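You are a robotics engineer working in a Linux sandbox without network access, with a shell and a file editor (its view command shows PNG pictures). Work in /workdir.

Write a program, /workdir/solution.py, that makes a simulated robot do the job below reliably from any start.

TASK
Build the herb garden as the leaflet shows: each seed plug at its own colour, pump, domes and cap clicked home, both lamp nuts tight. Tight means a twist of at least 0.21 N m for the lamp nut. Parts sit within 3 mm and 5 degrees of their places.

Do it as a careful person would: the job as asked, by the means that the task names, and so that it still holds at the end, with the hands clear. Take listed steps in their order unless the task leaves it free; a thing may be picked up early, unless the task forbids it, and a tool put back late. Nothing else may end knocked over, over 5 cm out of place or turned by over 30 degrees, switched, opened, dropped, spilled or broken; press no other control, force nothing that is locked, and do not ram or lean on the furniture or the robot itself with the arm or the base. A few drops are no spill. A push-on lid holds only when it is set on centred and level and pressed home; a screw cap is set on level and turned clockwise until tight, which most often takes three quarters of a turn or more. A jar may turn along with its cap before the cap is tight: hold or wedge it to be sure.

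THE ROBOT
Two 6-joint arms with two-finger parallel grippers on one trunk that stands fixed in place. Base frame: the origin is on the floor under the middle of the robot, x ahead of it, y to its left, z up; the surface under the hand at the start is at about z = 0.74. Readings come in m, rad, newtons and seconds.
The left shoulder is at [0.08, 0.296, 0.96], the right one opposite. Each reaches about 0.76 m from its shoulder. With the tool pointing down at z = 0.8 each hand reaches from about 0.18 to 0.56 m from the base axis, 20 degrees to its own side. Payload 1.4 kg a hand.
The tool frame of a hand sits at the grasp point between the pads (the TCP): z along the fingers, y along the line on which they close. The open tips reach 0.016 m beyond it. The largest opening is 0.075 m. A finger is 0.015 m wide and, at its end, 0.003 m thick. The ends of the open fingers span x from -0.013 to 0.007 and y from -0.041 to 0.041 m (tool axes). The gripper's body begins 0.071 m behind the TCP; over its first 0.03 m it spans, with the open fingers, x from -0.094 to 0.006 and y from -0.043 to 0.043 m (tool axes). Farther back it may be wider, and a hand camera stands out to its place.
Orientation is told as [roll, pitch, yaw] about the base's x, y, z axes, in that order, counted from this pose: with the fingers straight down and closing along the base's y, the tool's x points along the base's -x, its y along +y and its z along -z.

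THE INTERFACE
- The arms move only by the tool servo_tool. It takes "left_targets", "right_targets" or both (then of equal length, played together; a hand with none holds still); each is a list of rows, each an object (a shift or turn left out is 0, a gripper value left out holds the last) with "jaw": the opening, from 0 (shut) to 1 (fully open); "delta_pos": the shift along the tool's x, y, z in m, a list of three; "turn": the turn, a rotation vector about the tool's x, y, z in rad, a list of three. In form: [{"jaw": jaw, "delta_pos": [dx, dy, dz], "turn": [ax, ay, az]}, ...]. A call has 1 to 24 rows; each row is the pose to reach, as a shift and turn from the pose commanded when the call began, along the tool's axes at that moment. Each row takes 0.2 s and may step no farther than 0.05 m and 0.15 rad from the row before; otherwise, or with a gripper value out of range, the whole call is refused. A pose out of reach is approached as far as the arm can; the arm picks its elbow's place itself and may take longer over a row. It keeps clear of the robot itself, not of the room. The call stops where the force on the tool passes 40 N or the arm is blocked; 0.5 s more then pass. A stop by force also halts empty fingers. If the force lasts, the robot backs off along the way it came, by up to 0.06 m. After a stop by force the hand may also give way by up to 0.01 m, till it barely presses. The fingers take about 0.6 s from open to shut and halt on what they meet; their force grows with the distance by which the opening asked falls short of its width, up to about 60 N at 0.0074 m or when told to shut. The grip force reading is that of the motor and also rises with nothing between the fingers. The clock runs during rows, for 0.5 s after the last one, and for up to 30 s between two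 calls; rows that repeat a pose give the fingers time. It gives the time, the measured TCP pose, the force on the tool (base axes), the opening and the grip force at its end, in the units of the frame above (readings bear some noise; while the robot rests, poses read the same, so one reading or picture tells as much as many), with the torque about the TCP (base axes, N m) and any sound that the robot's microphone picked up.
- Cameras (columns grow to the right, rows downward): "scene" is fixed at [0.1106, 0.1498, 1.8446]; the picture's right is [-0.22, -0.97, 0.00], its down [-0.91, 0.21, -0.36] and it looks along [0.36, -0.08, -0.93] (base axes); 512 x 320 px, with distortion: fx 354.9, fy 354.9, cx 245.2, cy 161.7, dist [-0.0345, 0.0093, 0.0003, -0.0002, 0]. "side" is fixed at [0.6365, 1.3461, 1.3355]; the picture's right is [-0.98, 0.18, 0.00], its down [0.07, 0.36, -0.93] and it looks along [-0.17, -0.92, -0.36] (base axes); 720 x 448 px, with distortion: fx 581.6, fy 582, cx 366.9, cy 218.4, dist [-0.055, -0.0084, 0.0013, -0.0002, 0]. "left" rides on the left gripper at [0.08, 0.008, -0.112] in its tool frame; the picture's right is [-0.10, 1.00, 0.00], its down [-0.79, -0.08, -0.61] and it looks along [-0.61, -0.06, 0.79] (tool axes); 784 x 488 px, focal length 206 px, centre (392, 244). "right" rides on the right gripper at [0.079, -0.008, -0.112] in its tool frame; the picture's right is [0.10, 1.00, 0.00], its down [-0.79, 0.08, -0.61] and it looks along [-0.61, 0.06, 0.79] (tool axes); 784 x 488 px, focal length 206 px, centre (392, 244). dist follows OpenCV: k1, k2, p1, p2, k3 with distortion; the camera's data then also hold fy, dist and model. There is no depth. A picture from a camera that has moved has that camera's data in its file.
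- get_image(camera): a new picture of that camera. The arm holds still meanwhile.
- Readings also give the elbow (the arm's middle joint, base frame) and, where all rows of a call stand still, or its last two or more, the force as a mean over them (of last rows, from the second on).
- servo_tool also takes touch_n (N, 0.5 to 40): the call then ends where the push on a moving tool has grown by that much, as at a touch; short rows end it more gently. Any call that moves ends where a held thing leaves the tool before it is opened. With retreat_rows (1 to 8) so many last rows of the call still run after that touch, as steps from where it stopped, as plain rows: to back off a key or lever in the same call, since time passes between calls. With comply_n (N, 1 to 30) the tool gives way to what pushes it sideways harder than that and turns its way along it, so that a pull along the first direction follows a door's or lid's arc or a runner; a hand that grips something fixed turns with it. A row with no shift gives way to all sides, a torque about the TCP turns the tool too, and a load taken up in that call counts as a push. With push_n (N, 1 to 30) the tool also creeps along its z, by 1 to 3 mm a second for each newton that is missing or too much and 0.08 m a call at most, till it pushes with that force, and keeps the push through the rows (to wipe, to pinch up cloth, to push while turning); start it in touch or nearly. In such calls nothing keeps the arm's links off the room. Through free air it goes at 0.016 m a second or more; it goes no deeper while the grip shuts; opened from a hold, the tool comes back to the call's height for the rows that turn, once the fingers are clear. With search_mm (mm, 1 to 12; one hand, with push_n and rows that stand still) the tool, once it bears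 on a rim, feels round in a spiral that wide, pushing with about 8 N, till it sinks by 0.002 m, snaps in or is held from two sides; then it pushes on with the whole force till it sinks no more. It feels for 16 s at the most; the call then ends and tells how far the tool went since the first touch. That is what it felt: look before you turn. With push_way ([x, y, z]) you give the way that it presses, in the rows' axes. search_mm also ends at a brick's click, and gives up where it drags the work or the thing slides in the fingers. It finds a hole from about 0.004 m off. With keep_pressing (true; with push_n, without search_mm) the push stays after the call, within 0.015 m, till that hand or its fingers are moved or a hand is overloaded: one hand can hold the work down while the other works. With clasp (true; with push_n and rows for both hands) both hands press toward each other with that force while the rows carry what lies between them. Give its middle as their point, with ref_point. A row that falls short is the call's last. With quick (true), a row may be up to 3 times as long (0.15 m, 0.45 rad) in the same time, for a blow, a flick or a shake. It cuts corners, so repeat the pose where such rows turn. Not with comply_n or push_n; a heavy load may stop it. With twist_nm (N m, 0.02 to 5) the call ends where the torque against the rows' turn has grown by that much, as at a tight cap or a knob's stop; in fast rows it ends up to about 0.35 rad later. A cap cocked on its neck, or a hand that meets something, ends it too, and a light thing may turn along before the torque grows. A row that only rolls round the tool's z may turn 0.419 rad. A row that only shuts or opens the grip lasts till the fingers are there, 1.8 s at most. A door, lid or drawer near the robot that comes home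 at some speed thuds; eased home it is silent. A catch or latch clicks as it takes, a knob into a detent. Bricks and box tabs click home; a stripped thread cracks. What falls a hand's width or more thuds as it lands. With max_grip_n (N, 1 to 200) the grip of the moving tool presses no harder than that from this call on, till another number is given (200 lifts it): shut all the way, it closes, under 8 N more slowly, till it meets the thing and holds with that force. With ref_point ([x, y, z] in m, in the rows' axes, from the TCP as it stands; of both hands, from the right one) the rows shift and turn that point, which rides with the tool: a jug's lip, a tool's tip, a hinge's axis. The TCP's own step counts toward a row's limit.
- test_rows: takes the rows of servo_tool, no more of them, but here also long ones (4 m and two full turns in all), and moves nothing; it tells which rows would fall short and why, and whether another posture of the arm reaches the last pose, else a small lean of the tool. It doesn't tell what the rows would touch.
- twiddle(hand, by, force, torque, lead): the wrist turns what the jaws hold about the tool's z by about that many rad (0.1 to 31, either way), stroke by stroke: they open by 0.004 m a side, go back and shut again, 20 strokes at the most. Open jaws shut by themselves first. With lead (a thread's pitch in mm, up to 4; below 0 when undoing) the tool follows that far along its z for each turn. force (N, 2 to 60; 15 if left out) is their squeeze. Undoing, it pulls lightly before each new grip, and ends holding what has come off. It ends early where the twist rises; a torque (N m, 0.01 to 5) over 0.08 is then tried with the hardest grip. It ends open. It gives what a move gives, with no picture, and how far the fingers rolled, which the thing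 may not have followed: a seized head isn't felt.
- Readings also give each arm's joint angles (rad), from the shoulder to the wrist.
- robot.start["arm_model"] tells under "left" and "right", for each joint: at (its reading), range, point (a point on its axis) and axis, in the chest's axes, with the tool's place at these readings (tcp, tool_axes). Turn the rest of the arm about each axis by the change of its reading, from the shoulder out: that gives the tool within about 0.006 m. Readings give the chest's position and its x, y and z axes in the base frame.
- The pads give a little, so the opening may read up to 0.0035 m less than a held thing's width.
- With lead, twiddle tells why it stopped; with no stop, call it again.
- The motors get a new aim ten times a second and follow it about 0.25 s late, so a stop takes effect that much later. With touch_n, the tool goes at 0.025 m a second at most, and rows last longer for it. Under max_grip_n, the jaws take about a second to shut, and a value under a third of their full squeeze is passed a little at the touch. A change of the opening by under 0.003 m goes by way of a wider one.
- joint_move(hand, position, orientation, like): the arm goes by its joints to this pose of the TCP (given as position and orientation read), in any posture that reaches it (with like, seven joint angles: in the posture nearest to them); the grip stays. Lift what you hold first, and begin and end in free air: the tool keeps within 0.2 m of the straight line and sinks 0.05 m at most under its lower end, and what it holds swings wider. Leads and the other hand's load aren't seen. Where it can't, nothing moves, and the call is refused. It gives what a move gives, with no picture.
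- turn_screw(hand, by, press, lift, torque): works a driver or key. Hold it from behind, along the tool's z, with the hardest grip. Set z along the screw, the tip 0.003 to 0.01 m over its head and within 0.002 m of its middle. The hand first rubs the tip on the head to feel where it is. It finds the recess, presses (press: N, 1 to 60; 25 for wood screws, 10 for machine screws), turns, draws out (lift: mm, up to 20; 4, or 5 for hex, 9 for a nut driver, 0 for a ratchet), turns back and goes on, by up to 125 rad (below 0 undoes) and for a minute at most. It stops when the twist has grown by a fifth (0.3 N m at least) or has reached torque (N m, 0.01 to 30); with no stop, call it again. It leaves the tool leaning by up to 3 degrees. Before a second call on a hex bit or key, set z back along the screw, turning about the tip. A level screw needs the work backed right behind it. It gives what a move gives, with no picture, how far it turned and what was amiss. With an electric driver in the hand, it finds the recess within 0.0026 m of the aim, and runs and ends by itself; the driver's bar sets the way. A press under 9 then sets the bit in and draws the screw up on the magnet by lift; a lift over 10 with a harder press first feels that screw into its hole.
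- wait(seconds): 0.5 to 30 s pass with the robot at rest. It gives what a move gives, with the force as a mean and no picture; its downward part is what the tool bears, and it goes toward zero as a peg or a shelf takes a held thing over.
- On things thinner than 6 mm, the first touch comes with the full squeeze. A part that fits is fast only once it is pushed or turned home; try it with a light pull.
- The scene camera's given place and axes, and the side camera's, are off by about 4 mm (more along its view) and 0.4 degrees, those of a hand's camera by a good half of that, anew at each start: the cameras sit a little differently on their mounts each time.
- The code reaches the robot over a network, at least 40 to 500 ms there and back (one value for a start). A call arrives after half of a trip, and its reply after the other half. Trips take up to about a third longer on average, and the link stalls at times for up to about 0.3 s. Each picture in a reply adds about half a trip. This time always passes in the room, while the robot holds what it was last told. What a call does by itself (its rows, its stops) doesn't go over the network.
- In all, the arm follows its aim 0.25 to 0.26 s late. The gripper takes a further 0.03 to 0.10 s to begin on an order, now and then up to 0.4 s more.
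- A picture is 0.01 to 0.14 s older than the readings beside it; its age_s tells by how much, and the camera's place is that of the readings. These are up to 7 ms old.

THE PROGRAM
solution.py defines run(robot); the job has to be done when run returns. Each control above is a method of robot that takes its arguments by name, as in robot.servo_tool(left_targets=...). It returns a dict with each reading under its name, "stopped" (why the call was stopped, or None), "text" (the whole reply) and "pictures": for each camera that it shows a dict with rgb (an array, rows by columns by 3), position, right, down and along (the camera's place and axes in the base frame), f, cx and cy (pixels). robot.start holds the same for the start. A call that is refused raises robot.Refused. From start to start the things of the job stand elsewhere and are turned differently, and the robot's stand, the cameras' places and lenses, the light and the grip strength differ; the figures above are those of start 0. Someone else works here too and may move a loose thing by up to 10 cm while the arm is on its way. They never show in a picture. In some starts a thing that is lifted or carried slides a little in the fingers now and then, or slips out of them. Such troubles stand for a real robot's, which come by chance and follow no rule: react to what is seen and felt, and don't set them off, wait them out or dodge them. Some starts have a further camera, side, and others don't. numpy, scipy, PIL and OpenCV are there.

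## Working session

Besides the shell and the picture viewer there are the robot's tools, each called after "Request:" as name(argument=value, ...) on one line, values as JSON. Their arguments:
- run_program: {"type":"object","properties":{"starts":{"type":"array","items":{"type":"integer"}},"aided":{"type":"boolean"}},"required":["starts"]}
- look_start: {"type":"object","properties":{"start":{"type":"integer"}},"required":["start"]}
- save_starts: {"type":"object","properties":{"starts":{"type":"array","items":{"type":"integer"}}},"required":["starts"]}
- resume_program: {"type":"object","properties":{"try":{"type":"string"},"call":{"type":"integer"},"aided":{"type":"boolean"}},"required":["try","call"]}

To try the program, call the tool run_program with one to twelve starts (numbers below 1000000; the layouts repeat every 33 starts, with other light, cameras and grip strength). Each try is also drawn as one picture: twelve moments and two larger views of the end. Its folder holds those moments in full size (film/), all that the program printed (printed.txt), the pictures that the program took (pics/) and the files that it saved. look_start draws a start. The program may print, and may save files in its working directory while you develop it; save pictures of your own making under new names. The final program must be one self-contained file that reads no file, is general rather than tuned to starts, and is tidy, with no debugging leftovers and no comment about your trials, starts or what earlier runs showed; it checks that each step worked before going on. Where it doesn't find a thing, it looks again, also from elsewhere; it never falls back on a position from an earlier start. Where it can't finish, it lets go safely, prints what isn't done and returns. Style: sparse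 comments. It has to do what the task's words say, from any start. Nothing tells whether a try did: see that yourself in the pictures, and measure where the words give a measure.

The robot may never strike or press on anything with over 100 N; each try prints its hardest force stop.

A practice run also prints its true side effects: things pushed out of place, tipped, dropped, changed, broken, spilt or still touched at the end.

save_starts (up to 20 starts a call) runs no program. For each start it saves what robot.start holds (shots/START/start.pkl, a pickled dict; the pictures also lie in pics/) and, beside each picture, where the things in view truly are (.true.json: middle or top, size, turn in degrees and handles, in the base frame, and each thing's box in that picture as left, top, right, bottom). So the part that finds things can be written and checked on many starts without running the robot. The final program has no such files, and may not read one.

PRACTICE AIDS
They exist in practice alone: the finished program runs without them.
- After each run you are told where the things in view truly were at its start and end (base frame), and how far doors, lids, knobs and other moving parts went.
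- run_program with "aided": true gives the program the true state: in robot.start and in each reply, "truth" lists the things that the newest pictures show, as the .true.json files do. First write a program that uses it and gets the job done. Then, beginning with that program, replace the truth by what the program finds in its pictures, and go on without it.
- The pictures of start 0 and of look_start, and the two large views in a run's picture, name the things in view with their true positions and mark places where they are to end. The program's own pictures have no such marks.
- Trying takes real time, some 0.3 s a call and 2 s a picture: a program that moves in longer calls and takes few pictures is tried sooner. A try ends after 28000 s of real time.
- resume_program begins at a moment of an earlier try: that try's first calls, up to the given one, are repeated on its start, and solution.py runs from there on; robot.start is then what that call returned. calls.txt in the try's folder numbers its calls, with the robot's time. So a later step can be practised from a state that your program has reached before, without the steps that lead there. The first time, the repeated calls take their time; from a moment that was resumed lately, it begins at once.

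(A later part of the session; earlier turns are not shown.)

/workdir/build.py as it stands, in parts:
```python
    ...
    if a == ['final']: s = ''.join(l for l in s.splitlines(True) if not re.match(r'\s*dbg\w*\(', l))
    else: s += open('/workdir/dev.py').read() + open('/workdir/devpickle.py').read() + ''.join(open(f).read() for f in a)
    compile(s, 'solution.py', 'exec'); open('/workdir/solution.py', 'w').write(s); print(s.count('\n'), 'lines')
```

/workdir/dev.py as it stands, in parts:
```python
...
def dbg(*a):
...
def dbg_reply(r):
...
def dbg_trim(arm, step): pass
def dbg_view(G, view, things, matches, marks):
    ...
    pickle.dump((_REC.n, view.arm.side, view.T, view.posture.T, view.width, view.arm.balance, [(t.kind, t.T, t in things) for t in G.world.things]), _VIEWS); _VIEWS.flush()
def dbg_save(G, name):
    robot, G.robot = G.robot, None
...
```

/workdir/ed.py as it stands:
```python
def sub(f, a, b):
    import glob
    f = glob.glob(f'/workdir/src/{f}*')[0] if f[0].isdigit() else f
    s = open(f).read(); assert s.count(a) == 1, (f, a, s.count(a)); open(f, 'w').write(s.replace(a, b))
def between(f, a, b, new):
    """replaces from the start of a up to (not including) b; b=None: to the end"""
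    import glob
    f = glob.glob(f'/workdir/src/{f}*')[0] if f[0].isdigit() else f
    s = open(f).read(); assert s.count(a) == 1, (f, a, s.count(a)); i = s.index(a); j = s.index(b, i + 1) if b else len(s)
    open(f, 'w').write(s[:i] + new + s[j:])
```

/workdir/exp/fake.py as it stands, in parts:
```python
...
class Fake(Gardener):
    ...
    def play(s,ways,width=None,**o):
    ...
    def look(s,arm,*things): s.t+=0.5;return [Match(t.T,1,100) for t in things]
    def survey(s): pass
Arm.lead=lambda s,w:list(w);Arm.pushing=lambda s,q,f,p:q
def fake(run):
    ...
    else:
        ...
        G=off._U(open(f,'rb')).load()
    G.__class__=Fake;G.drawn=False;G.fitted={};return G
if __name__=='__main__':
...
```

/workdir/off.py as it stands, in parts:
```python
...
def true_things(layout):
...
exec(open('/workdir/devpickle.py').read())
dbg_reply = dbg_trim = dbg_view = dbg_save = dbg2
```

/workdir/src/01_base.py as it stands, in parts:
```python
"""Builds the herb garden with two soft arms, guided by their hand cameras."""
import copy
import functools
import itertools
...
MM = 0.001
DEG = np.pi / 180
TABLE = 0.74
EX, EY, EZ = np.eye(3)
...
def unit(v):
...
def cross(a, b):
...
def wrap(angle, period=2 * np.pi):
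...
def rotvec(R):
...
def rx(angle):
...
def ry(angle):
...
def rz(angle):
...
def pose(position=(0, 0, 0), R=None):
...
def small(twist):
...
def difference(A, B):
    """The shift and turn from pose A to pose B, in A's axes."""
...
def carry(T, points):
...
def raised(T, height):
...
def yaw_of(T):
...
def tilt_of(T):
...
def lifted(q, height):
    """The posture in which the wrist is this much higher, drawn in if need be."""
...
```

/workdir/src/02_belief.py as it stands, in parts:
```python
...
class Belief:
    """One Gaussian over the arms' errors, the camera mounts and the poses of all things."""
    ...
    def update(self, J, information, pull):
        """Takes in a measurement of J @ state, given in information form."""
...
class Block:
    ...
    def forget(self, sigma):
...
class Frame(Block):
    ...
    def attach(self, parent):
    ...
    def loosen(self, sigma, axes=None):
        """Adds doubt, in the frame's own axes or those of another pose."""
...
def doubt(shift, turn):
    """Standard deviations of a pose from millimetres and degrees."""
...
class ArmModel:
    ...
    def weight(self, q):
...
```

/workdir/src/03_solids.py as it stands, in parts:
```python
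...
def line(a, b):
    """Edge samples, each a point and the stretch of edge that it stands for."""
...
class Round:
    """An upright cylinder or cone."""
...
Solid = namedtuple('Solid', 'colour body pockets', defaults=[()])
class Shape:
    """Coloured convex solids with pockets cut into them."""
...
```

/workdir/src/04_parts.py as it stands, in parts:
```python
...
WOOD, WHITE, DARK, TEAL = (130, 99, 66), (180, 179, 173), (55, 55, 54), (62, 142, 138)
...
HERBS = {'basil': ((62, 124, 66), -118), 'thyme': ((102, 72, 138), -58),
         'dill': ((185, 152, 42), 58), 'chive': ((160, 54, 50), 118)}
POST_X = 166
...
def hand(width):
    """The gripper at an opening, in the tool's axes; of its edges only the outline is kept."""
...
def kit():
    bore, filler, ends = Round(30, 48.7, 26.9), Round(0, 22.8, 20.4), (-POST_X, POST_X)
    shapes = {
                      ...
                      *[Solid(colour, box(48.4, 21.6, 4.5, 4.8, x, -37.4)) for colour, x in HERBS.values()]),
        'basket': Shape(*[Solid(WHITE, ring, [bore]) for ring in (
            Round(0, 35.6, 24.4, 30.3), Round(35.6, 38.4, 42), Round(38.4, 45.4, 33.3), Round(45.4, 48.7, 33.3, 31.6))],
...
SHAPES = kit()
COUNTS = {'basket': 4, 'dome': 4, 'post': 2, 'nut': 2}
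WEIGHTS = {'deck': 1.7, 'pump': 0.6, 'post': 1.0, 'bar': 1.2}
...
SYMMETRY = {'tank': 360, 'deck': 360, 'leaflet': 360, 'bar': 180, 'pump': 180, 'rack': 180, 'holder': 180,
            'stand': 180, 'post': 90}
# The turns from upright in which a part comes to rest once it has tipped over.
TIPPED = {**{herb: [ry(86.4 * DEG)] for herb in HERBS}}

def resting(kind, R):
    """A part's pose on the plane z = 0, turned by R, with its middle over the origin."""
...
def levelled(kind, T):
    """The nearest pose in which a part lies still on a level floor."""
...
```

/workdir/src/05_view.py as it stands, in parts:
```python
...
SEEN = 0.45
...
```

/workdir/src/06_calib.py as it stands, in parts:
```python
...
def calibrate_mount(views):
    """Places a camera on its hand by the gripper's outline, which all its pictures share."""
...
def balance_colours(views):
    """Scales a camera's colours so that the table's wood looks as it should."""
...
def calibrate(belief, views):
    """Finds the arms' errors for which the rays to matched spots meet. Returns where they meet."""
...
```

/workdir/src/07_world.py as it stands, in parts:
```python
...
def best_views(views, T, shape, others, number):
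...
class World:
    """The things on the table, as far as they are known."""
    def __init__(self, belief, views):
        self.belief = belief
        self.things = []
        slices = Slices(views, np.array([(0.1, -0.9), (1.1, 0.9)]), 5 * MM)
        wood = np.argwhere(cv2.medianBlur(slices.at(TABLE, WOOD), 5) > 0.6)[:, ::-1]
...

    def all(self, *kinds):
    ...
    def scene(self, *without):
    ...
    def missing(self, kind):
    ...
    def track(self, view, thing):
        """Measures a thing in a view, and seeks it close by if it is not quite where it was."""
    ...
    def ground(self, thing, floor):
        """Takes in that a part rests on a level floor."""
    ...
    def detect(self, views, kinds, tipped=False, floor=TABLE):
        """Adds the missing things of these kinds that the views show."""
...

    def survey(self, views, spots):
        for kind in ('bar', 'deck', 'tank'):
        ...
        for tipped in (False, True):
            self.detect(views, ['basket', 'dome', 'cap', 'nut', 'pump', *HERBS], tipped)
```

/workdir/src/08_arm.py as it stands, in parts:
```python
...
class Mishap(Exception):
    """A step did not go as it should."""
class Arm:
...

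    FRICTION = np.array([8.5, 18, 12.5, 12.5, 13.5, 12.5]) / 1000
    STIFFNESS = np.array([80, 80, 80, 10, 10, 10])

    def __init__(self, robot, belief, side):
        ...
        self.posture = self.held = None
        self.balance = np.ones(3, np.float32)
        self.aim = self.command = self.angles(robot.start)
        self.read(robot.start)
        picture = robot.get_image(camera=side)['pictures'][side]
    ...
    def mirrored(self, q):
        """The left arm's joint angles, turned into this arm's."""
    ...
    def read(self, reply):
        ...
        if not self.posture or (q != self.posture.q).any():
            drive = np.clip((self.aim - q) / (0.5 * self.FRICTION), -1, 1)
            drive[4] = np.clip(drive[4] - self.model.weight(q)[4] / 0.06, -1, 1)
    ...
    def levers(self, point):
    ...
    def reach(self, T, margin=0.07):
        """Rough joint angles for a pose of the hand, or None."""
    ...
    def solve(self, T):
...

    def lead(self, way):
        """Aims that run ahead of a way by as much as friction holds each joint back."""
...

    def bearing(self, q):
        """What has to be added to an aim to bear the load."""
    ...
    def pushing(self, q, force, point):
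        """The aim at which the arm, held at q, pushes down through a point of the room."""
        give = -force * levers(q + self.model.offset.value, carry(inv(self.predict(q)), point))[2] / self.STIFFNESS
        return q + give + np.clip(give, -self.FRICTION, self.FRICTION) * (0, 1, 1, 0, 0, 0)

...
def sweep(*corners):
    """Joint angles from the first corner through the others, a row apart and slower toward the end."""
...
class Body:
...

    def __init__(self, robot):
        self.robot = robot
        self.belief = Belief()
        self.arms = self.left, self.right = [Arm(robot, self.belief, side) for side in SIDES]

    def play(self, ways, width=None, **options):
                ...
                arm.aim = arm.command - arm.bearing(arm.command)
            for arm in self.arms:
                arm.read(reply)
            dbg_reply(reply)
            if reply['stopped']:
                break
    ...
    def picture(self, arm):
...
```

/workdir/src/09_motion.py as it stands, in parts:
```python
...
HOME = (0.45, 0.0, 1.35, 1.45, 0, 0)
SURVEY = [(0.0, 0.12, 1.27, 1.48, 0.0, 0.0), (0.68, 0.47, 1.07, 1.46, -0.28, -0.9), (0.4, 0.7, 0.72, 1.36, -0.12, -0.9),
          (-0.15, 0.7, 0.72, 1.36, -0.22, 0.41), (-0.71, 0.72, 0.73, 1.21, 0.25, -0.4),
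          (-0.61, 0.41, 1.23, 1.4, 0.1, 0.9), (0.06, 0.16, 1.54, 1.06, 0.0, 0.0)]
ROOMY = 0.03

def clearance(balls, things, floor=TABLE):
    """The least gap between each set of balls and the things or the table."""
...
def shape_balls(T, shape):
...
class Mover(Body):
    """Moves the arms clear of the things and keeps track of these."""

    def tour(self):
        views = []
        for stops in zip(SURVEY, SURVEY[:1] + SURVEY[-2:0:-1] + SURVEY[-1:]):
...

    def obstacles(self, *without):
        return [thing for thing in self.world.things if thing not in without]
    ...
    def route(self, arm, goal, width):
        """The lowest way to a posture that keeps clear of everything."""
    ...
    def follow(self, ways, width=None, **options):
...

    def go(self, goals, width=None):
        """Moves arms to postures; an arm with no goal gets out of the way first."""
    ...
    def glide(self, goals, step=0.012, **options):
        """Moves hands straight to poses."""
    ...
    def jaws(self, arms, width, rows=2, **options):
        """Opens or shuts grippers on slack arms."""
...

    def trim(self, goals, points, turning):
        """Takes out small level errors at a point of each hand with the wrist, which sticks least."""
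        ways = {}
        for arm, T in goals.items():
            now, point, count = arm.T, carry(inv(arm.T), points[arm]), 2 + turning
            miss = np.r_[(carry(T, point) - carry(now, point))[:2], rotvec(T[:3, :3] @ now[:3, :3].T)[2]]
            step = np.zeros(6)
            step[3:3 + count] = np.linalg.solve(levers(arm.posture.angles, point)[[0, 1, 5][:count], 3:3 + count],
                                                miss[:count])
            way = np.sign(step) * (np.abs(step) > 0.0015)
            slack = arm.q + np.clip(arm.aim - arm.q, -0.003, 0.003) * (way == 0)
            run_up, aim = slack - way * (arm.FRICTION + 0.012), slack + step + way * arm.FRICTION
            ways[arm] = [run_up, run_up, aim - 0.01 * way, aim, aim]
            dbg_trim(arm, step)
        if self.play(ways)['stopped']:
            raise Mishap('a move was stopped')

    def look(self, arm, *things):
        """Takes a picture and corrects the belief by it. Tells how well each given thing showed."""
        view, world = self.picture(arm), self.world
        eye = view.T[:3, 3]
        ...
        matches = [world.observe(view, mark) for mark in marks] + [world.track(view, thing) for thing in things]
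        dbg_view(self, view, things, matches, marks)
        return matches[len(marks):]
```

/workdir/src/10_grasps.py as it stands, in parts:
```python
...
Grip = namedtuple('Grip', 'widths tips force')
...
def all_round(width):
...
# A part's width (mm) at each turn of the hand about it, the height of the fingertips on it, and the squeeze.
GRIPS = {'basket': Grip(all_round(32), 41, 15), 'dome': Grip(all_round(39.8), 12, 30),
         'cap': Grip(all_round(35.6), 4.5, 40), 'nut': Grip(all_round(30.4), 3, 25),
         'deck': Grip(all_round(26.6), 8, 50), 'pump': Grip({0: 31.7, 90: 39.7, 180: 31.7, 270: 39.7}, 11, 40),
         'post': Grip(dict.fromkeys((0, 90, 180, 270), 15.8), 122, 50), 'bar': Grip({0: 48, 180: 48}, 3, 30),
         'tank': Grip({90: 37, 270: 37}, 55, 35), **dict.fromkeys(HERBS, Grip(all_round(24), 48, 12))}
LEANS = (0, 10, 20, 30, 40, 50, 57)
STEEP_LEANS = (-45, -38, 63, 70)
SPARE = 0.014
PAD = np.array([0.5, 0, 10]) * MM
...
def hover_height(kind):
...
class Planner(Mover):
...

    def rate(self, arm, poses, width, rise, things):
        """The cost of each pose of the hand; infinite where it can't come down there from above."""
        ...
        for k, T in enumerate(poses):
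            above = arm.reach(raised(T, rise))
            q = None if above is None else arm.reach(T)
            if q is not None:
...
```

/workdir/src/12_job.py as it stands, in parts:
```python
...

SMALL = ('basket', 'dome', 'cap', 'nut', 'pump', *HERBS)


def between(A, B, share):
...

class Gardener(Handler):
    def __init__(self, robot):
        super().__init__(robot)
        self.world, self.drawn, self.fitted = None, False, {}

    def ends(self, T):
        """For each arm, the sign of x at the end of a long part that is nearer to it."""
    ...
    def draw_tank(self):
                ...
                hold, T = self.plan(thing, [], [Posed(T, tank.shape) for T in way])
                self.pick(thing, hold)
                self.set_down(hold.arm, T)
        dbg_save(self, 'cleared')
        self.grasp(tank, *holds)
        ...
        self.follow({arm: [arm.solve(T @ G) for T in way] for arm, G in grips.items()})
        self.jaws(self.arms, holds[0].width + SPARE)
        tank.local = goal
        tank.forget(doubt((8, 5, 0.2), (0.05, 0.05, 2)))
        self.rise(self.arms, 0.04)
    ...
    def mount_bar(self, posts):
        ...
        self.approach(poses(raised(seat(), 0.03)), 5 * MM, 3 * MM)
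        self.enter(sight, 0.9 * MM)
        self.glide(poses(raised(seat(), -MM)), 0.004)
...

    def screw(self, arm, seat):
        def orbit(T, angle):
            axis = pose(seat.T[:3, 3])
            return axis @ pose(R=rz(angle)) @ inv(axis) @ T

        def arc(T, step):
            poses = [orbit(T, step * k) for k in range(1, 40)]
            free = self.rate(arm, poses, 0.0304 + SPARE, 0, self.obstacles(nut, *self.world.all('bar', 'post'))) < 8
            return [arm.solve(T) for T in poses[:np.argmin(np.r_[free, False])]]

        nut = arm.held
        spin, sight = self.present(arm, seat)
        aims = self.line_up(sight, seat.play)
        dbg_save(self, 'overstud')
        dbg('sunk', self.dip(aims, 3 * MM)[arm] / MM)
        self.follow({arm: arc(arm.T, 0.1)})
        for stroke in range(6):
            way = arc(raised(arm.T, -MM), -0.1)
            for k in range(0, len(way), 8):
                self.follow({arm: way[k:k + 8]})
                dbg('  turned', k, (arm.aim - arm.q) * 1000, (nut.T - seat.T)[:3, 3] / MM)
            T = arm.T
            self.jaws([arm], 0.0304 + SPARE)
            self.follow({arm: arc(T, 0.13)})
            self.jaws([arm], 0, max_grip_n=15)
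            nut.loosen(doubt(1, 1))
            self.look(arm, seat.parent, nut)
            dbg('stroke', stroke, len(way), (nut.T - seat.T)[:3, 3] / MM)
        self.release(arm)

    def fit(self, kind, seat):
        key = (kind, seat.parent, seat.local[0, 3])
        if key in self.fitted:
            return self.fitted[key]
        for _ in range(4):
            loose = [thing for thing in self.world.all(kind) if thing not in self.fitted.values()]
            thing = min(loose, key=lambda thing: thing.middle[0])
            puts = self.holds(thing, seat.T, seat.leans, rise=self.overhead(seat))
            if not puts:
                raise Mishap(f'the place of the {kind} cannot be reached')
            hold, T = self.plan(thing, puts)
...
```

```bash
cd /workdir && cat > p_.py <<'EOF'
from ed import *
between('04',"        'basket': Shape(","        'dome'",'''        'basket': Shape(*[Solid(WHITE, Round(*ring), [bore]) for ring in (
            (0, 35.8, 24.5, 30.4), (35.8, 38.8, 42.25), (38.8, 47, 33), (47, 48.9, 33, 31.7))], smooth=True),
''')
sub('04',"Round(30, 48.7, 26.9)","Round(30, 48.9, 27)")
sub('04',"TIPPED = {**{herb: [ry(86.4 * DEG)] for herb in HERBS}}","""TIPPED = {**dict.fromkeys(HERBS, [ry(86.4 * DEG)]), **dict.fromkeys(('dome', 'cap', 'nut', 'post'), [ry(90 * DEG)]),
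          'basket': [ry(76 * DEG)], 'pump': [ry(90 * DEG), rx(90 * DEG)]}""")
# arm
sub('08',"FRICTION = np.array([8.5, 18, 12.5, 12.5, 13.5, 12.5]) / 1000","FRICTION = np.array([8.5, 8, 6.5, 7.5, 13, 13]) / 1000")
sub('08',"""        self.balance = np.ones(3, np.float32)
""","""        self.balance = np.ones(3, np.float32)
        self.drag = np.array([self.FRICTION, self.FRICTION])
""")
sub('08',"(0.5 * self.FRICTION), -1, 1)","(0.5 * self.friction(q, 1)), -1, 1)")
between('08',"    def lead(self","    def bearing",'''    def friction(self, q, way):
        """How far each joint stays behind its aim when it goes one way or the other."""
        return way * (np.where(way > 0, *self.drag) + 0.1 * np.abs(self.model.weight(q)) / self.STIFFNESS)

    def learn(self, way):
        """Corrects the friction by where the joints stopped."""
        excess = np.clip(way * (self.aim - self.q - self.friction(self.q, way)), -0.012, 0.012)
        self.drag = np.clip(self.drag + 0.25 * excess * [way > 0, way < 0], 0, 0.022)

    def lead(self, way):
        """Aims that run ahead of a way by as much as friction holds each joint back."""
        strain, aims = (self.aim - self.q) / self.friction(self.q, 1), []
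        for before, q in zip([self.q] + way, way):
            strain = np.clip(0.4 * np.clip(strain, -1, 1) + (q - before) / 0.002, -1, 1)
            aims.append(q + self.friction(q, strain))
        return aims

''')
sub('08',"        return q + give + np.clip(give, -self.FRICTION, self.FRICTION) * (0, 1, 1, 0, 0, 0)","        return q + give + self.friction(q, np.clip(give / 0.02, -1, 1)) * (0, 1, 1, 0, 0, 0)")
sub('08',"""        self.belief = Belief()
""","""        self.belief, self.sounds = Belief(), ''
""")
sub('08',"""            dbg_reply(reply)
""","""            self.sounds += reply['text'].partition('heard:')[2]
            dbg_reply(reply)
""")
between('09',"    def trim(self","    def look(self",'''    def trim(self, goals, points, turning):
        """Takes out small level errors at a point of each hand with the wrist, which sticks least."""
        rows, ways = {}, {}
        for arm, T in goals.items():
            now, point, count = arm.T, carry(inv(arm.T), points[arm]), 2 + turning
            miss = np.r_[(carry(T, point) - carry(now, point))[:2], rotvec(T[:3, :3] @ now[:3, :3].T)[2]]
            step = np.zeros(6)
            step[3:3 + count] = np.linalg.solve(levers(arm.posture.angles, point)[[0, 1, 5][:count], 3:3 + count],
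                                                miss[:count])
            way = ways[arm] = np.sign(step) * (np.abs(step) > 0.0015)
            slack, friction = arm.q + np.clip(arm.aim - arm.q, -0.002, 0.002) * (way == 0), arm.friction(arm.q, way)
            run_up, aim = slack - friction - 0.012 * way, slack + step + friction
            rows[arm] = [run_up, run_up, aim - 0.01 * way, aim, aim]
            dbg_trim(arm, step)
        if self.play(rows)['stopped']:
            raise Mishap('a move was stopped')
        for arm, way in ways.items():
            arm.learn(way)

''')
sub('09',"""        for arm in self.arms:
            if arm not in goals and np.abs(arm.q - arm.mirrored(HOME)).max() > 0.1:
                self.follow({arm: self.route(arm, arm.mirrored(HOME), arm.width)})
        self.follow(""","""        self.withdraw([arm for arm in self.arms if arm not in goals])
        self.follow(""")
sub('09',"    def go(self",'''    def withdraw(self, arms):
        ways = {arm: self.route(arm, arm.mirrored(HOME), 0) for arm in arms
                if np.abs(arm.q - arm.mirrored(HOME)).max() > 0.1}
        if ways:
            self.follow(ways)

    def go(self''')
between('09',"    def tour(self","    def obstacles",'''    def tour(self, variant=0):
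        """Pictures from all over the table; each variant looks from somewhere else."""
        views, twist = [], np.array(VARIANTS[variant])
        tops = [carry(t.T, t.shape.corners)[:, 2].max() for t in self.world.all('post')] if self.world else []
        height = 0.07 * (max(tops, default=0) > TABLE + 0.19)
        for stops in zip(SURVEY, SURVEY[:1] + SURVEY[-2:0:-1] + SURVEY[-1:]):
            goals = {arm: lifted(arm.mirrored(q + twist), height) for arm, q in zip(self.arms, stops)}
            self.follow({arm: sweep(arm.q, q) for arm, q in goals.items()})
            views.extend(self.picture(arm) for arm in self.arms)
        return views

    def survey(self):
        """Calibrates the arms and finds the things."""
        views = self.tour()
        for arm in self.arms:
            own = [view for view in views if view.arm is arm]
            balance_colours(own)
            calibrate_mount(own)
        spots = calibrate(self.belief, views)
        self.world = World(self.belief, views)
        self.world.survey(views, spots)
        if any(map(self.world.missing, KINDS)):
            self.world.survey(views + self.tour(1), spots)

    def resurvey(self, *wanted):
        """Finds out what has moved, and looks from elsewhere too while a wanted thing is missing."""
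        self.withdraw(self.arms)
        views = []
        for variant in range(len(VARIANTS)):
            views = views[-14:] + self.tour(variant)
            self.world.review(views)
            dbg_tour(self, views)
            if not any(map(self.world.missing, wanted)):
                break

''')
sub('09',"ROOMY = 0.03","VARIANTS = [(0, 0, 0, 0, 0, 0), (0.12, -0.1, 0.12, -0.1, 0, 0.4), (0.22, 0.04, -0.06, -0.15, 0, -0.4)]\nROOMY = 0.03")
sub('09',"""        dbg_view(self""","""        for mark, match in zip(marks, matches):
            world.changed |= mark.kind in SMALL and not mark.parent and match.amount > 30 and match.support < 0.3
        dbg_view(self""")
sub('09',"""    \"\"\"Moves the arms clear of the things and keeps track of these.\"\"\"
""","""    \"\"\"Moves the arms clear of the things and keeps track of these.\"\"\"

    world = None
""")
sub('04',"COUNTS = {","SMALL = ('basket', 'dome', 'cap', 'nut', 'pump', *HERBS)\nKINDS = ('tank', 'deck', 'bar', 'post', 'rack', *SMALL)\nCOUNTS = {")
sub('07',"""        self.things = []
""","""        self.things, self.changed = [], False
""")
sub('07',"    def survey(self, views, spots):","    def survey(self, views, spots=None):")
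sub('07',"""            self.detect(views, ['basket', 'dome', 'cap', 'nut', 'pump', *HERBS], tipped)
""",'''            self.detect(views, SMALL, tipped)

    def lose(self, thing):
        self.things, self.changed = [other for other in self.things if other is not thing], True

    def review(self, views):
        """Checks that the things are still where they were, and seeks those that are not."""
        for thing in self.all('tank', 'deck', 'bar', *SMALL):
            if not thing.parent:
                best = best_views(views, thing.T, thing.shape, self.scene(thing), 3)
                matches = [match for match in (self.track(view, thing) for view in best) if match.amount > 10]
                laden = any(other.parent is thing for other in self.things)
                if matches and np.median([match.support for match in matches]) < SEEN and not laden:
                    dbg('gone', thing.kind)
                    self.lose(thing)
        self.survey(views)
        for floor, tipped in itertools.product((0.016, 0.068), (False, True)):
            self.detect(views, SMALL, tipped, TABLE + floor)
        self.changed = False
''')
sub('10',"Grip(all_round(32), 41, 15), 'dome': Grip(all_round(39.8), 12, 30)","Grip(all_round(33), 41.5, 20), 'dome': Grip(all_round(39.8), 12, 45)")
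sub('10',"Grip(all_round(35.6), 4.5, 40)","Grip(all_round(35.6), 4.5, 50)")
sub('10',"270: 39.7}, 11, 40)","270: 39.7}, 11, 55)")
sub('10',"Grip(all_round(24), 48, 12)","Grip(all_round(24), 48.5, 20)")
sub('/workdir/dev.py',"def dbg_save","def dbg_tour(G, views): dbg('TOUR missing', [k for k in KINDS if G.world.missing(k)])\ndef dbg_save")
sub('/workdir/off.py',"dbg_reply = ","dbg_tour = dbg_reply = ")
EOF
python p_.py
cat > src/11_hands.py <<'EOF'
# ---------------------------------------------------------------- picking and placing

Aim = namedtuple('Aim', 'point mark turn')
# A rim on which a part can catch: its height over the seat, the play there and how far past it is past (mm).
Gate = namedtuple('Gate', 'height play bite', defaults=[2.5])
HOPS = np.array([(0, 0), (0, 0), (1, 0), (-1, 0), (0, 1), (0, -1), (2, 0), (-2, 0), (0, 0), (1, 1), (-1, -1),
                 (1, -1), (-1, 1), (3, 0), (-3, 0)])
CLEAR = 7 * MM


class Seat(Frame):
    """Where a part ends, what it passes on its way in, how hard it is pushed and how far the hand may lean."""

    def __init__(self, anchor, place, gates, lean, forces=()):
        self.parent, self.local = anchor, pose(np.array(place) * MM)
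        self.gates, self.forces = gates, forces
        self.overhead = gates[0].height * MM + 0.018
        self.leans = [angle for angle in LEANS + STEEP_LEANS if abs(angle) <= lean]

    def bears(self, thing):
        off = inv(self.T) @ thing.T
        dbg('  in seat', off[:3, 3] / MM, off[:2, 2] / DEG)
        return (norm(carry(off, thing.shape.centre) - thing.shape.centre) < 3.2 * MM
                and tilt_of(off) < (2.5 if thing.kind == 'deck' else 5) * DEG)


class Handler(Planner):
    """Picks parts up, sets them down and fits them."""

    def confirm(self, arm, *things):
        for thing, match in zip(things, self.look(arm, *things)):
            if match.amount > 10 and match.support < SEEN:
                self.world.changed = True
                raise Mishap(f'the {thing.kind} is not where it should be')

    def approach(self, goals, level=1.5 * MM, upright=1.8 * MM, step=0.012):
        """Brings hands straight to poses, and tries again till they are near enough."""
        self.glide(goals, step)
        bias = dict.fromkeys(goals, 0)
        for _ in range(5):
            misses = {arm: T[:3, 3] - arm.T[:3, 3] for arm, T in goals.items()}
            dbg('  approach', *[m / MM for m in misses.values()])
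            far = [arm for arm, miss in misses.items() if abs(miss[2]) > upright or norm(miss) > 0.009]
            near = [arm for arm, miss in misses.items() if norm(miss[:2]) > level]
            if far:
                bias.update({arm: np.clip(bias[arm] + 0.5 * misses[arm][2], -0.005, 0.005) for arm in far})
                self.follow({arm: [arm.solve(raised(goals[arm], bias[arm] + rise)) for rise in (0.009, 0.01, 0.004, 0)]
                             for arm in far})
            elif near:
                self.trim({arm: goals[arm] for arm in near}, {arm: arm.T[:3, 3] for arm in near}, False)
            else:
                return

    def grasp(self, thing, *holds):
        """Closes one hand or both on a part."""
        def goals(rise):
            return {hold.arm: raised(thing.T @ hold.G, rise) for hold in holds}

        rise, width = hover_height(thing.kind), holds[0].width
        arms = list(goals(0))
        self.go({arm: arm.solve(T) for arm, T in goals(rise).items()}, width + SPARE)
        thing.loosen(doubt((0.5, 0.5, 0), 0), np.eye(4))
        for arm in arms:
            self.confirm(arm, thing)
        if max(norm((T - arm.T)[:2, 3]) for arm, T in goals(rise).items()) > 4.5 * MM:
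            self.approach(goals(rise), 4.5 * MM, 6 * MM)
        self.approach(goals(0), *(3 * MM, 3 * MM) * (len(holds) > 1))
        self.jaws(arms, 0, max_grip_n=GRIPS[thing.kind].force)
        dbg('gripped', thing.kind, [(arm.width - width) / MM for arm in arms])
        if any(abs(arm.width - width + MM) > 4 * MM for arm in arms):
            self.jaws(arms, width + SPARE)
            raise Mishap(f'the fingers did not close on the {thing.kind}')

    def sunken(self, thing):
        """How far a part stands below the top of what is close around it."""
        balls = shape_balls(thing.T, thing.shape)
        tops = [carry(other.T, other.shape.corners)[:, 2].max() for other in self.obstacles(thing)
                if other.kind != 'leaflet' and clearance(balls, [other], 0) < 2 * MM]
        return max(tops + [TABLE]) - balls[:, 2].min()

    def pick(self, thing, hold):
        arm = hold.arm
        dbg('pick', thing.kind, arm.side, 'lean', hold.lean, 'cost %.1f' % hold.cost, thing.T[:3, 3])
        self.grasp(thing, hold)
        slid = difference(inv(thing.T) @ arm.T, hold.G) * (1, 0, 1, 0, 1, 0)
        thing.parent, thing.local, arm.held = arm, small(slid) @ inv(hold.G), thing
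        thing.forget(0)
        thing.loosen(doubt((1.2, 0.4, 1.2), (0.7, 1.2, 1)), arm.T)
        self.rise([arm], max(0.03, self.sunken(thing) + 0.012))
        self.confirm(arm, thing)
        dbg('  in hand', difference(hold.G, inv(thing.local)) / doubt(1, 1))

    def unsettle(self, arm):
        """Allows for a held part having shifted between the pads."""
        arm.held.loosen(doubt((0.8, 0.1, 0.8), (0.2, 0.8, 0.2)), arm.T)

    def release(self, arm, *others):
        thing, arm.held = arm.held, None
        thing.attach(None)
        thing.loosen(doubt(1.5, 1.5 * min(1, 0.04 / thing.shape.radius)))
        self.jaws([arm], arm.width + SPARE)
        self.rise([arm], hover_height(thing.kind))
        self.confirm(arm, *others, thing)

    def best_spin(self, arm, T, rise):
        """Of the turns that leave a held part alike, the one that suits the arm best at this pose."""
        thing = arm.held
        spins = [pose(R=rz(angle * DEG)) for angle in range(0, 360, SYMMETRY.get(thing.kind, 10))]
        poses = [T @ spin @ inv(thing.local) for spin in spins]
        costs = self.rate(arm, poses, arm.width + SPARE - 3 * MM, rise - 5 * MM, self.obstacles(thing), 0.02)
        costs += [20 * abs(hand_pose[2, 1]) for hand_pose in poses]
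        if costs.min() == np.inf:
            raise Mishap(f'the {thing.kind} cannot be brought there in this grip')
        return spins[costs.argmin()]

    def set_down(self, arm, T):
        thing = arm.held
        T = T @ self.best_spin(arm, raised(T, 3 * MM), 0.03)
        dbg('set down', thing.kind, T[:3, 3])
        self.go({arm: arm.solve(raised(T, 0.025) @ inv(thing.local))})
        self.unsettle(arm)
        self.confirm(arm, thing)
        self.approach({arm: T @ inv(thing.local)}, 6 * MM, 1.8 * MM)
        self.release(arm)
        self.world.ground(thing, carry(T, thing.shape.corners)[:, 2].min())

    def line_up(self, sight, play, hop=(0, 0)):
        """Puts held points where lowering the shoulders alone will bring them to their marks."""
        seen = tight = play < 1.2 * MM
        for attempt in range(30):
            aims, goals, worst = sight(seen), {}, 0
            for arm, (point, mark, turn) in aims.items():
                sinking, away = arm.levers(point)[:3, 1], unit((mark - arm.camera.T[:3, 3]) * (1, 1, 0))
                miss = mark - point - sinking * (mark - point)[2] / sinking[2]
                miss += 1.3 * play * (hop[0] * away + hop[1] * cross(EZ, away))
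                goals[arm] = pose(point + miss, rz(turn)) @ pose(-point) @ arm.T
                worst = max(worst, norm(miss) + abs(turn) * arm.held.shape.high[0])
                dbg('  line up', 'seen' * seen, miss[:2] / MM, 'turn %.2f tilt' % (turn / DEG), arm.held.T[2, :2] / DEG, 'height %.1f' % ((point - mark)[2] / MM))
            near = bool(worst < play * (1 + 0.05 * attempt))
            if near and (seen or not tight):
                return aims
            seen = near
            if not near and min((point - mark)[2] for point, mark, _ in aims.values()) < 2 * MM:
                self.dip(aims, -CLEAR)
            elif not near:
                self.trim(goals, {arm: aim.point for arm, aim in aims.items()}, any(aim.turn for aim in aims.values()))
        raise Mishap('a part cannot be lined up with its place')

    def dip(self, aims, depth):
        """Moves the shoulders till the held points should be this far under their marks. Tells how far they are."""
        ways, points = {}, {arm: carry(inv(arm.T), aim.point) for arm, aim in aims.items()}
        for arm, (point, mark, _) in aims.items():
            step = np.eye(6)[1] * (mark[2] - depth - point[2]) / arm.levers(point)[2, 1]
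            ways[arm] = list(np.linspace(arm.q, arm.q + step, 4)[1:])
        self.follow(ways)
        return min(aim.mark[2] - carry(arm.T, points[arm])[2] for arm, aim in aims.items())

    def enter(self, sight, gate):
        """Lowers a held part past a rim; when it lands on the rim, lifts it and tries anew close by."""
        for hop in HOPS:
            aims = self.line_up(sight, gate.play * MM, hop)
            for _ in range(2):
                sunk = self.dip(sight(False), (gate.bite + 5) * MM)
                dbg('  sunk %.1f' % (sunk / MM))
                if sunk > gate.bite * MM:
                    return
            self.dip(sight(False), -CLEAR)
            for arm in aims:
                self.unsettle(arm)
            sight(gate.play >= 1.2)
        raise Mishap('a part does not go into its place')

    def present(self, arm, seat):
        """Brings a held part over its seat. Returns how to get the hand's pose at a height there, and a sighting."""
        def over(height):
            return raised(seat.T @ spin, height) @ inv(thing.local)

        def sight(anew, height=0):
            if anew:
                self.confirm(arm, seat.parent, thing)
            turn = wrap(yaw_of(seat.T @ spin) - yaw_of(thing.T)) * (thing.kind in SYMMETRY)
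            return {arm: Aim(thing.T[:3, 3], carry(seat.T, EZ * height), turn)}

        thing = arm.held
        spin = self.best_spin(arm, raised(seat.T, 3 * MM), seat.overhead)
        self.go({arm: arm.solve(over(seat.overhead))})
        self.unsettle(arm)
        sight(True)
        return over, sight

    def press(self, arm, T, seat):
        """Goes straight to a pose and pushes down there, harder each time till it clicks."""
        for force in seat.forces:
            way = arm.line(T, 0.004)
            pushes = [arm.pushing(way[-1], force * share, seat.T[:3, 3]) for share in (0.25, 0.5, 0.75, 1, 1)]
            self.play({arm: arm.lead(way) + pushes})
            dbg('  pressed', force, difference(T, arm.T) / doubt(1, 1), self.sounds)
            if 'snap' in self.sounds:
                break

    def insert(self, arm, seat):
        thing = arm.held
        over, sight = self.present(arm, seat)
        self.sounds = ''
        for gate in seat.gates:
            self.approach({arm: over(gate.height * MM + CLEAR)}, 9 * MM, 4 * MM, 0.006)
            self.enter(functools.partial(sight, height=gate.height * MM), gate)
        if seat.forces:
            self.press(arm, over(0), seat)
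        else:
            self.glide({arm: over(MM)}, 0.004)
        self.world.all('tank')[0].loosen(doubt((0.7, 0.7, 0), (0, 0, 0.2)))
        dbg('  down', (thing.T - seat.T)[:3, 3] / MM)
        if thing.kind == 'deck':
            self.unsettle(arm)
            sight(True)
            if not seat.bears(thing):
                raise Mishap('the deck does not lie flat in the tank')
        self.release(arm, seat.parent)
        if not seat.bears(thing):
            dbg('NOT SEATED')
EOF
python - <<'EOF'
from ed import *
between('12',"SMALL = (","def between","")
between('12',"    def __init__(self, robot):","    def ends(","")
sub('12',"class Gardener(Handler):\n",'class Gardener(Handler):\n    """The steps of the leaflet."""\n\n')
sub('10',"def rate(self, arm, poses, width, rise, things):","def rate(self, arm, poses, width, rise, things, margin=0.07):")
sub('10',"""            above = arm.reach(raised(T, rise))
            q = None if above is None else arm.reach(T)""","""            above = arm.reach(raised(T, rise), margin)
            q = None if above is None else arm.reach(T, margin)""")
sub('12',"""        self.jaws(self.arms, holds[0].width + SPARE)
        tank.local = goal
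""","""        beyond = dict.fromkeys(grips, 0)
        for _ in range(3):
            misses = {arm: (carry(goal @ G, PAD) - carry(arm.T, PAD)) * (1, 1, 0) for arm, G in grips.items()}
            dbg('  dragged', *[miss / MM for miss in misses.values()])
            if max(map(norm, misses.values())) < 7 * MM:
                break
            beyond = {arm: np.clip(beyond[arm] + 0.8 * misses[arm], -0.04, 0.04) for arm in grips}
            self.follow({arm: list(np.linspace(arm.aim, arm.solve(pose(beyond[arm]) @ goal @ G), 5)[1:])
                         for arm, G in grips.items()})
        self.jaws(self.arms, holds[0].width + SPARE)
        tank.local = goal
""")
sub('12',"""                self.pick(thing, hold)
                self.set_down(hold.arm, T)
        dbg_save""","""                self.pick(thing, hold)
                self.deliver(self.set_down, hold.arm, T)
        dbg_save""")
sub('12',"self.enter(sight, 0.9 * MM)","self.enter(sight, Gate(25, 1))")
between('12',"    def screw(self",None,'''    def screw(self, arm, seat):
        def orbit(T, angle):
            axis = pose(carry(T, nut.local[:3, 3]))
            return axis @ pose(R=rz(angle)) @ inv(axis) @ T

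        def arc(T, step):
            poses = [orbit(T, step * k) for k in range(1, 30)]
            free = self.rate(arm, poses, 0.0304 + SPARE, 0, self.obstacles(nut, *self.world.all('bar', 'post'))) < 8
            return [arm.solve(T) for T in poses[:np.argmin(np.r_[free, False])]]

        nut = arm.held
        over, sight = self.present(arm, seat)
        gate = seat.gates[0]
        self.approach({arm: over(gate.height * MM + CLEAR)}, 9 * MM, 4 * MM, 0.006)
        aims = self.line_up(functools.partial(sight, height=gate.height * MM), gate.play * MM)
        dbg_save(self, 'overstud' + arm.side)
        dbg('sunk', self.dip(aims, 6 * MM) / MM)
        self.unsettle(arm)
        sight(True)
        dbg('on stud', (nut.T - seat.T)[:3, 3] / MM)
        grip = 10
        for stroke in range(14):
            way = arc(raised(arm.T, -MM), -0.1)
            for k in range(0, len(way), 8):
                self.follow({arm: way[k:k + 8]})
                dbg('  turned', k, (arm.aim - arm.q) * 1000, (nut.T - seat.T)[:3, 3] / MM)
            if abs(arm.aim - arm.q)[5] > 0.024:
                grip *= 1.4
            if grip > 60:
                break
            T = arm.T
            self.jaws([arm], 0.0304 + SPARE)
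            self.follow({arm: arc(T, 0.13)})
            self.jaws([arm], 0, max_grip_n=grip)
            nut.loosen(doubt(1.5, 1))
            self.look(arm, self.world.all('bar')[0], nut)
            dbg('stroke', stroke, len(way), grip, arm.width / MM, (nut.T - seat.T)[:3, 3] / MM)
        self.release(arm)

    def still_holds(self, arm):
        return arm.held and arm.width > min(GRIPS[arm.held.kind].widths.values()) * MM - 5 * MM

    def deliver(self, put, arm, place):
        """Puts a held part somewhere, and tries again as long as it stays in the hand."""
        for tries_left in (2, 1, 0):
            try:
                return put(arm, place)
            except Mishap as mishap:
                dbg('MISHAP in hand', mishap)
                self.play({arm: [arm.q]})
                if not (tries_left and self.still_holds(arm)):
                    raise
                self.rise([arm], max(0.02, self.sunken(arm.held) + 0.012))
                arm.held.loosen(doubt((3, 0.3, 3), (1, 6, 1)), arm.T)
                self.confirm(arm, arm.held)

    def fit(self, kind, seat):
        """Fetches a part, regripping it on the way if need be, and fits it."""
        loose = [thing for thing in self.world.all(kind) if thing not in self.done.values()]
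        if not loose:
            raise Mishap(f'no {kind} is to be found')
        thing = min(loose, key=lambda thing: norm(thing.middle - seat.T[:3, 3]))
        for _ in range(5):
            puts = self.holds(thing, seat.T, seat.leans, rise=seat.overhead)
            if not puts:
                raise Mishap(f'the place of the {kind} cannot be reached')
            hold, T = self.plan(thing, puts)
            self.pick(thing, hold)
            if T is None:
                self.deliver(self.screw if kind == 'nut' else self.insert, hold.arm, seat)
                thing.attach(seat.parent)
                return thing
            self.deliver(self.set_down, hold.arm, T)
        raise Mishap(f'no grip on the {kind} serves to fit it')

    def let_go(self):
        """Sets down what the hands still hold and lifts them clear."""
        self.play({arm: [arm.q] for arm in self.arms})
        for arm in self.arms:
            thing = arm.held
            for place in itertools.islice(self.spots(thing, [arm], []), 6) if thing else ():
                with contextlib.suppress(Mishap):
                    if self.still_holds(arm):
                        self.set_down(arm, pose(place) @ resting(thing.kind, levelled(thing.kind, thing.T)[:3, :3]))
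            if arm.held:
                self.world.lose(arm.held)
                arm.held = None
                self.jaws([arm], arm.width + SPARE)
        self.rise(self.arms, 0.03)

    def step(self, name, kind, action, *arguments):
        """Does a step of the job, clearing up and looking round again after each mishap."""
        for tries_left in (4, 3, 2, 1, 0):
            try:
                if name not in self.done:
                    if self.world.changed or self.world.missing(kind):
                        self.resurvey(kind)
                    self.done[name] = action(*arguments)
                    dbg_save(self, name)
                return self.done[name]
            except Mishap as mishap:
                dbg('MISHAP', name, mishap)
                self.let_go()
                if not tries_left:
                    raise

    def build(self):
        def fit(name, kind, *seat):
            return self.step(name, kind, self.fit, kind, Seat(*seat))

        if not self.world:
            self.done = {}
            self.survey()
            dbg_save(self, 'survey')
        self.step('tank', 'tank', self.draw_tank)
        tank, clicking = self.world.all('tank')[0], (16, 24, 32)
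        if MODE != 'A':
            if MODE != 'B':
                fit('pump', 'pump', tank, (0, 0, 7.5), [Gate(62, 6), Gate(5.5, 0.6)], 20, clicking)
            deck = fit('deck', 'deck', tank, (0, 0, 62), [Gate(7.5, 0.8, 6)], 30, [4])
            herbs = {herb: HERBS[herb] for herb in (list(HERBS)[1::2] if MODE == 'B' else HERBS)}
            baskets = {herb: fit(f'{herb} basket', 'basket', deck, (x, 0, -31.3), [Gate(35.8, 1.4)], 60)
                       for herb, (_, x) in herbs.items()}
            for herb, basket in baskets.items():
                fit(f'{herb} plug', herb, basket, (0, 0, 3), [Gate(46, 2.2), Gate(27, 1.3)], 70)
            for herb, basket in baskets.items():
                fit(f'{herb} dome', 'dome', basket, (0, 0, 38.8), [Gate(24, 2.5), Gate(10, 0.8)], 20, clicking)
            fit('cap', 'cap', deck, (0, 0, 8), [Gate(14.8, 0.8)], 20, clicking)
        if MODE != 'B':
            posts = [fit(f'post {k}', 'post', tank, (x, 0, 40), [Gate(29.4, 0.5)], 30, [10])
                     for k, x in enumerate((-POST_X, POST_X), 1)]
            self.step('lamp bar', 'bar', self.mount_bar, posts)
            for k, post in enumerate(posts, 1):
                fit(f'nut {k}', 'nut', post, (0, 0, 165.4), [Gate(9, 0.7)], 40)


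MODE = ''


def run(robot):
    Gardener(robot).build()
''')
sub('01',"import copy\n","import contextlib\nimport copy\n")
sub('/workdir/exp/fake.py',"G.drawn=False;G.fitted={};return G","G.done={};G.world.changed=False;G.sounds=''\n    for a in G.arms: a.drag=np.array([a.FRICTION]*2)\n    return G")
sub('/workdir/exp/fake.py',"    def survey(s): pass","    def survey(s): pass\n    def let_go(s): raise")
EOF
cat exp/cache.py exp/det.py; time python exp/det.py 012_start4 012_start10 013_start{0,1,3,8,21}
```

```text
"""calibrated surveys, pickled"""
import sys;sys.path.insert(0,'/workdir')
import off, os
from off import *
def surveyed(run):
    f=f'/workdir/cache/{run}.pkl'
    if os.path.exists(f): return pickle.load(open(f,'rb'))
    B,V=views_of(run,count=14)
    for a in B.arms: own=[v for v in V if v.arm is a];balance_colours(own);calibrate_mount(own)
    spots=calibrate(B.belief,V);B.robot=None
    pickle.dump((B,V,spots),open(f,'wb'));return B,V,spots
import sys;sys.path.insert(0,'/workdir')
import off
from off import *
from cache import surveyed
log=[];off.dbg=lambda *a:log.append(a)
if '-v' in sys.argv: off.dbg2=print;sys.argv.remove('-v')
ims=[]
for run in sys.argv[1:]:
    B,V,spots=surveyed(run);t0=t1=time.process_time();W=World(B.belief,V);log.clear();W.survey(V,spots)
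    print(run,len(spots),'t %.1f %.1f'%(t1-t0,time.process_time()-t1),'missing',[k for k in SHAPES if W.missing(k)],' '.join(l[1][:4]+l[3][1:] for l in log if l[0]=='found'))
    print(*[l for l in log if l[0]=='leaflet'][0])
    P=[];Q=[];N=[]
    for k,T,t in true_things(int(run.split('start')[1])):
        c=W.all(k)
        if c: f=min(c,key=lambda f:norm(f.middle-t['centre']));P.append(f.middle);Q.append(t['centre']);N.append((k,wrap(yaw_of(f.T)/DEG-t['yaw'],SYMMETRY[k]) if k in SYMMETRY else 0))
    P=np.array(P);Q=np.array(Q);A=cv2.estimateAffinePartial2D(P[:,:2]*1000,Q[:,:2]*1000)[0];E=np.c_[P[:,:2]*1000@A[:,:2].T+A[:,2],P[:,2]*1000]-Q*1000
    print('  scale %.4f'%np.hypot(*A[0,:2]),'rms',np.median(abs(E),0).round(1),[(k,e.round(1).tolist(),round(y)) for (k,y),e in zip(N,E) if norm(e)>2 or abs(y)>2])
    ims.append(overlay(V[1],W.scene(),1.6,(100,0,700,320)))
mont(ims[:6],'v/a.png',2)
012_start4 3691 t 0.0 8.0 missing ['stand'] bar.78 deck.68 tank.68 rack.46 stan.65 dome.87 dome.85 dome.77 dome.69 dill.65 nut.65 cap.63 pump.62 nut.60 bask.58 bask.53 thym.52 bask.50 bask.48 chiv.48 basi.45
leaflet [ 0.675  -0.0577  0.74  ] [ 0.0028 -0.0135  0.      0.      0.      0.006 ] 0.7133894751182316
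  scale 0.9969 rms [0.4 0.5 0.4] []
012_start10 3531 t 0.0 7.7 missing ['stand'] bar.66 deck.60 tank.67 rack.42 stan.61 dome.89 dome.87 dome.84 dome.82 nut.64 nut.64 pump.63 bask.63 bask.62 bask.60 basi.59 chiv.58 thym.58 dill.58 bask.55 cap.52
leaflet [0.7396 0.0714 0.74  ] [-0.0007 -0.0034  0.      0.      0.      0.0101] 0.8636358760891358
  scale 0.9945 rms [0.5 0.4 0.4] [('bar', [2.6, 0.9, -0.7], 0)]
013_start0 2114 t 0.0 8.3 missing ['stand'] bar.75 deck.69 tank.71 rack.53 stan.67 dome.87 dome.85 dome.84 dome.84 pump.69 cap.67 bask.65 nut.64 nut.63 bask.63 basi.62 thym.55 bask.54 chiv.47 bask.46 dill.63
leaflet [0.7012 0.0277 0.74  ] [-0.0036 -0.0029  0.      0.      0.      0.0063] 0.7121094478676915
  scale 0.9969 rms [0.4 0.3 0.4] []
013_start1 2236 t 0.0 8.3 missing ['stand'] bar.83 deck.66 tank.66 rack.53 stan.62 dome.88 dome.88 dome.86 nut.71 cap.68 nut.67 pump.64 basi.61 bask.61 bask.61 dome.57 bask.55 bask.49 dill.48 chiv.43 thym.68
leaflet [0.7284 0.0276 0.74  ] [-0.0063 -0.0047  0.      0.      0.      0.0021] 0.7387225318389199
  scale 0.9985 rms [0.3 0.3 0.4] []
013_start3 2256 t 0.0 8.2 missing ['stand'] bar.73 deck.65 tank.66 rack.51 stan.64 dome.90 dome.89 dome.87 dome.86 bask.65 pump.65 cap.64 bask.62 bask.60 thym.59 basi.57 bask.57 chiv.54 nut.53 nut.50 dill.63
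leaflet [0.7104 0.0816 0.74  ] [-0.0059 -0.0094  0.      0.      0.     -0.0024] 0.7897531772532661
  scale 0.9973 rms [0.2 0.3 0.4] []
013_start8 3088 t 0.0 8.2 missing ['stand'] bar.70 deck.65 tank.69 rack.48 stan.60 dome.89 dome.87 dome.86 dome.67 pump.63 nut.63 cap.62 bask.62 bask.60 dill.59 thym.57 basi.54 nut.53 bask.52 bask.40 chiv.64
leaflet [ 0.6531 -0.0023  0.74  ] [-0.0007  0.0065  0.      0.      0.      0.0222] 0.7161610246268221
  scale 0.9972 rms [0.3 0.4 0.4] [('bar', [0.1, -11.1, 0.2], 0)]
013_start21 3434 t 0.0 8.1 missing ['stand', 'basil'] bar.78 deck.65 tank.71 rack.50 stan.63 dome.90 dome.90 dome.89 dome.74 pump.70 nut.66 nut.65 thym.64 bask.62 cap.61 bask.55 bask.54 bask.53 chiv.46 dill.56
leaflet [ 0.6635 -0.0319  0.74  ] [-0.0021 -0.0008  0.      0.      0.     -0.0046] 0.741758828649175
  scale 0.9961 rms [0.3 0.3 0.4] []
real	2m10.961s
user	1m56.230s
sys	0m13.521s
```

```bash
cd /workdir && python exp/det.py -v 013_start21 | grep -E "basil" | head -20; python exp/det.py -v 013_start8 | grep -E "bar|pin" | head -6; python -c "
from off import *
for k,T,t in true_things(21):
    if k in HERBS: print(k,t['centre'],t['size'],t['yaw'])
for k,T,t in true_things(8):
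    if k=='bar': print(k,t['centre'],t['size'],t['yaw'])"
```

```text
basil [ 0.3  -0.34] 0.44786426
    basil [ 0.2996 -0.3387  0.7405] support 0.74 alike 0.45 amount 279
basil [ 0.6    -0.2175] 0.48632085
    basil [ 0.5957 -0.2462  0.748 ] support 0.59 alike 0.70 amount 146
basil [ 0.5975 -0.2375] 0.45650756
    basil [ 0.6011 -0.2055  0.7507] support 0.37 alike 0.54 amount 160
basil [0.3025 0.245 ] 0.24153268
    basil [0.3011 0.2765 0.7535] support 0.29 alike 0.21 amount 314
basil [0.65  0.065] 0.23677655
    basil [0.6498 0.0933 0.7489] support 0.61 alike 0.27 amount 50
basil [0.3475 0.2025] 0.23627222
    basil [0.3674 0.1785 0.7491] support 0.13 alike 0.13 amount 326
013_start21 3434 t 0.0 9.1 missing ['stand', 'basil'] bar.78 deck.65 tank.71 rack.50 stan.63 dome.90 dome.90 dome.89 dome.74 pump.70 nut.66 nut.65 thym.64 bask.62 cap.61 bask.55 bask.54 bask.53 chiv.46 dill.56
bar [0.2375 0.005 ] 0.5591642
    bar [0.2379 0.0082 0.7356] support 0.97 alike 0.77 amount 1505
pin True [ 0.      0.      4.0463 -1.362  -0.7427  0.    ]
pin True [-0.      0.      5.9412  0.7401 -0.5078 -0.    ]
pin True [ 0.     -0.      1.3097  0.0852  0.804  -0.    ]
pin True [-0.      0.      1.1873 -0.1619  0.2251 -0.    ]
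basil [0.303, -0.333, 0.77] [0.024, 0.024, 0.06] 102.0
thyme [0.633, -0.319, 0.77] [0.024, 0.024, 0.06] 98.0
dill [0.6, -0.207, 0.752] [0.024, 0.024, 0.06] -145.0
chive [0.315, -0.284, 0.776] [0.024, 0.024, 0.06] 32.0
bar [0.241, 0.01, 0.748] [0.368, 0.048, 0.016] -91.0
```

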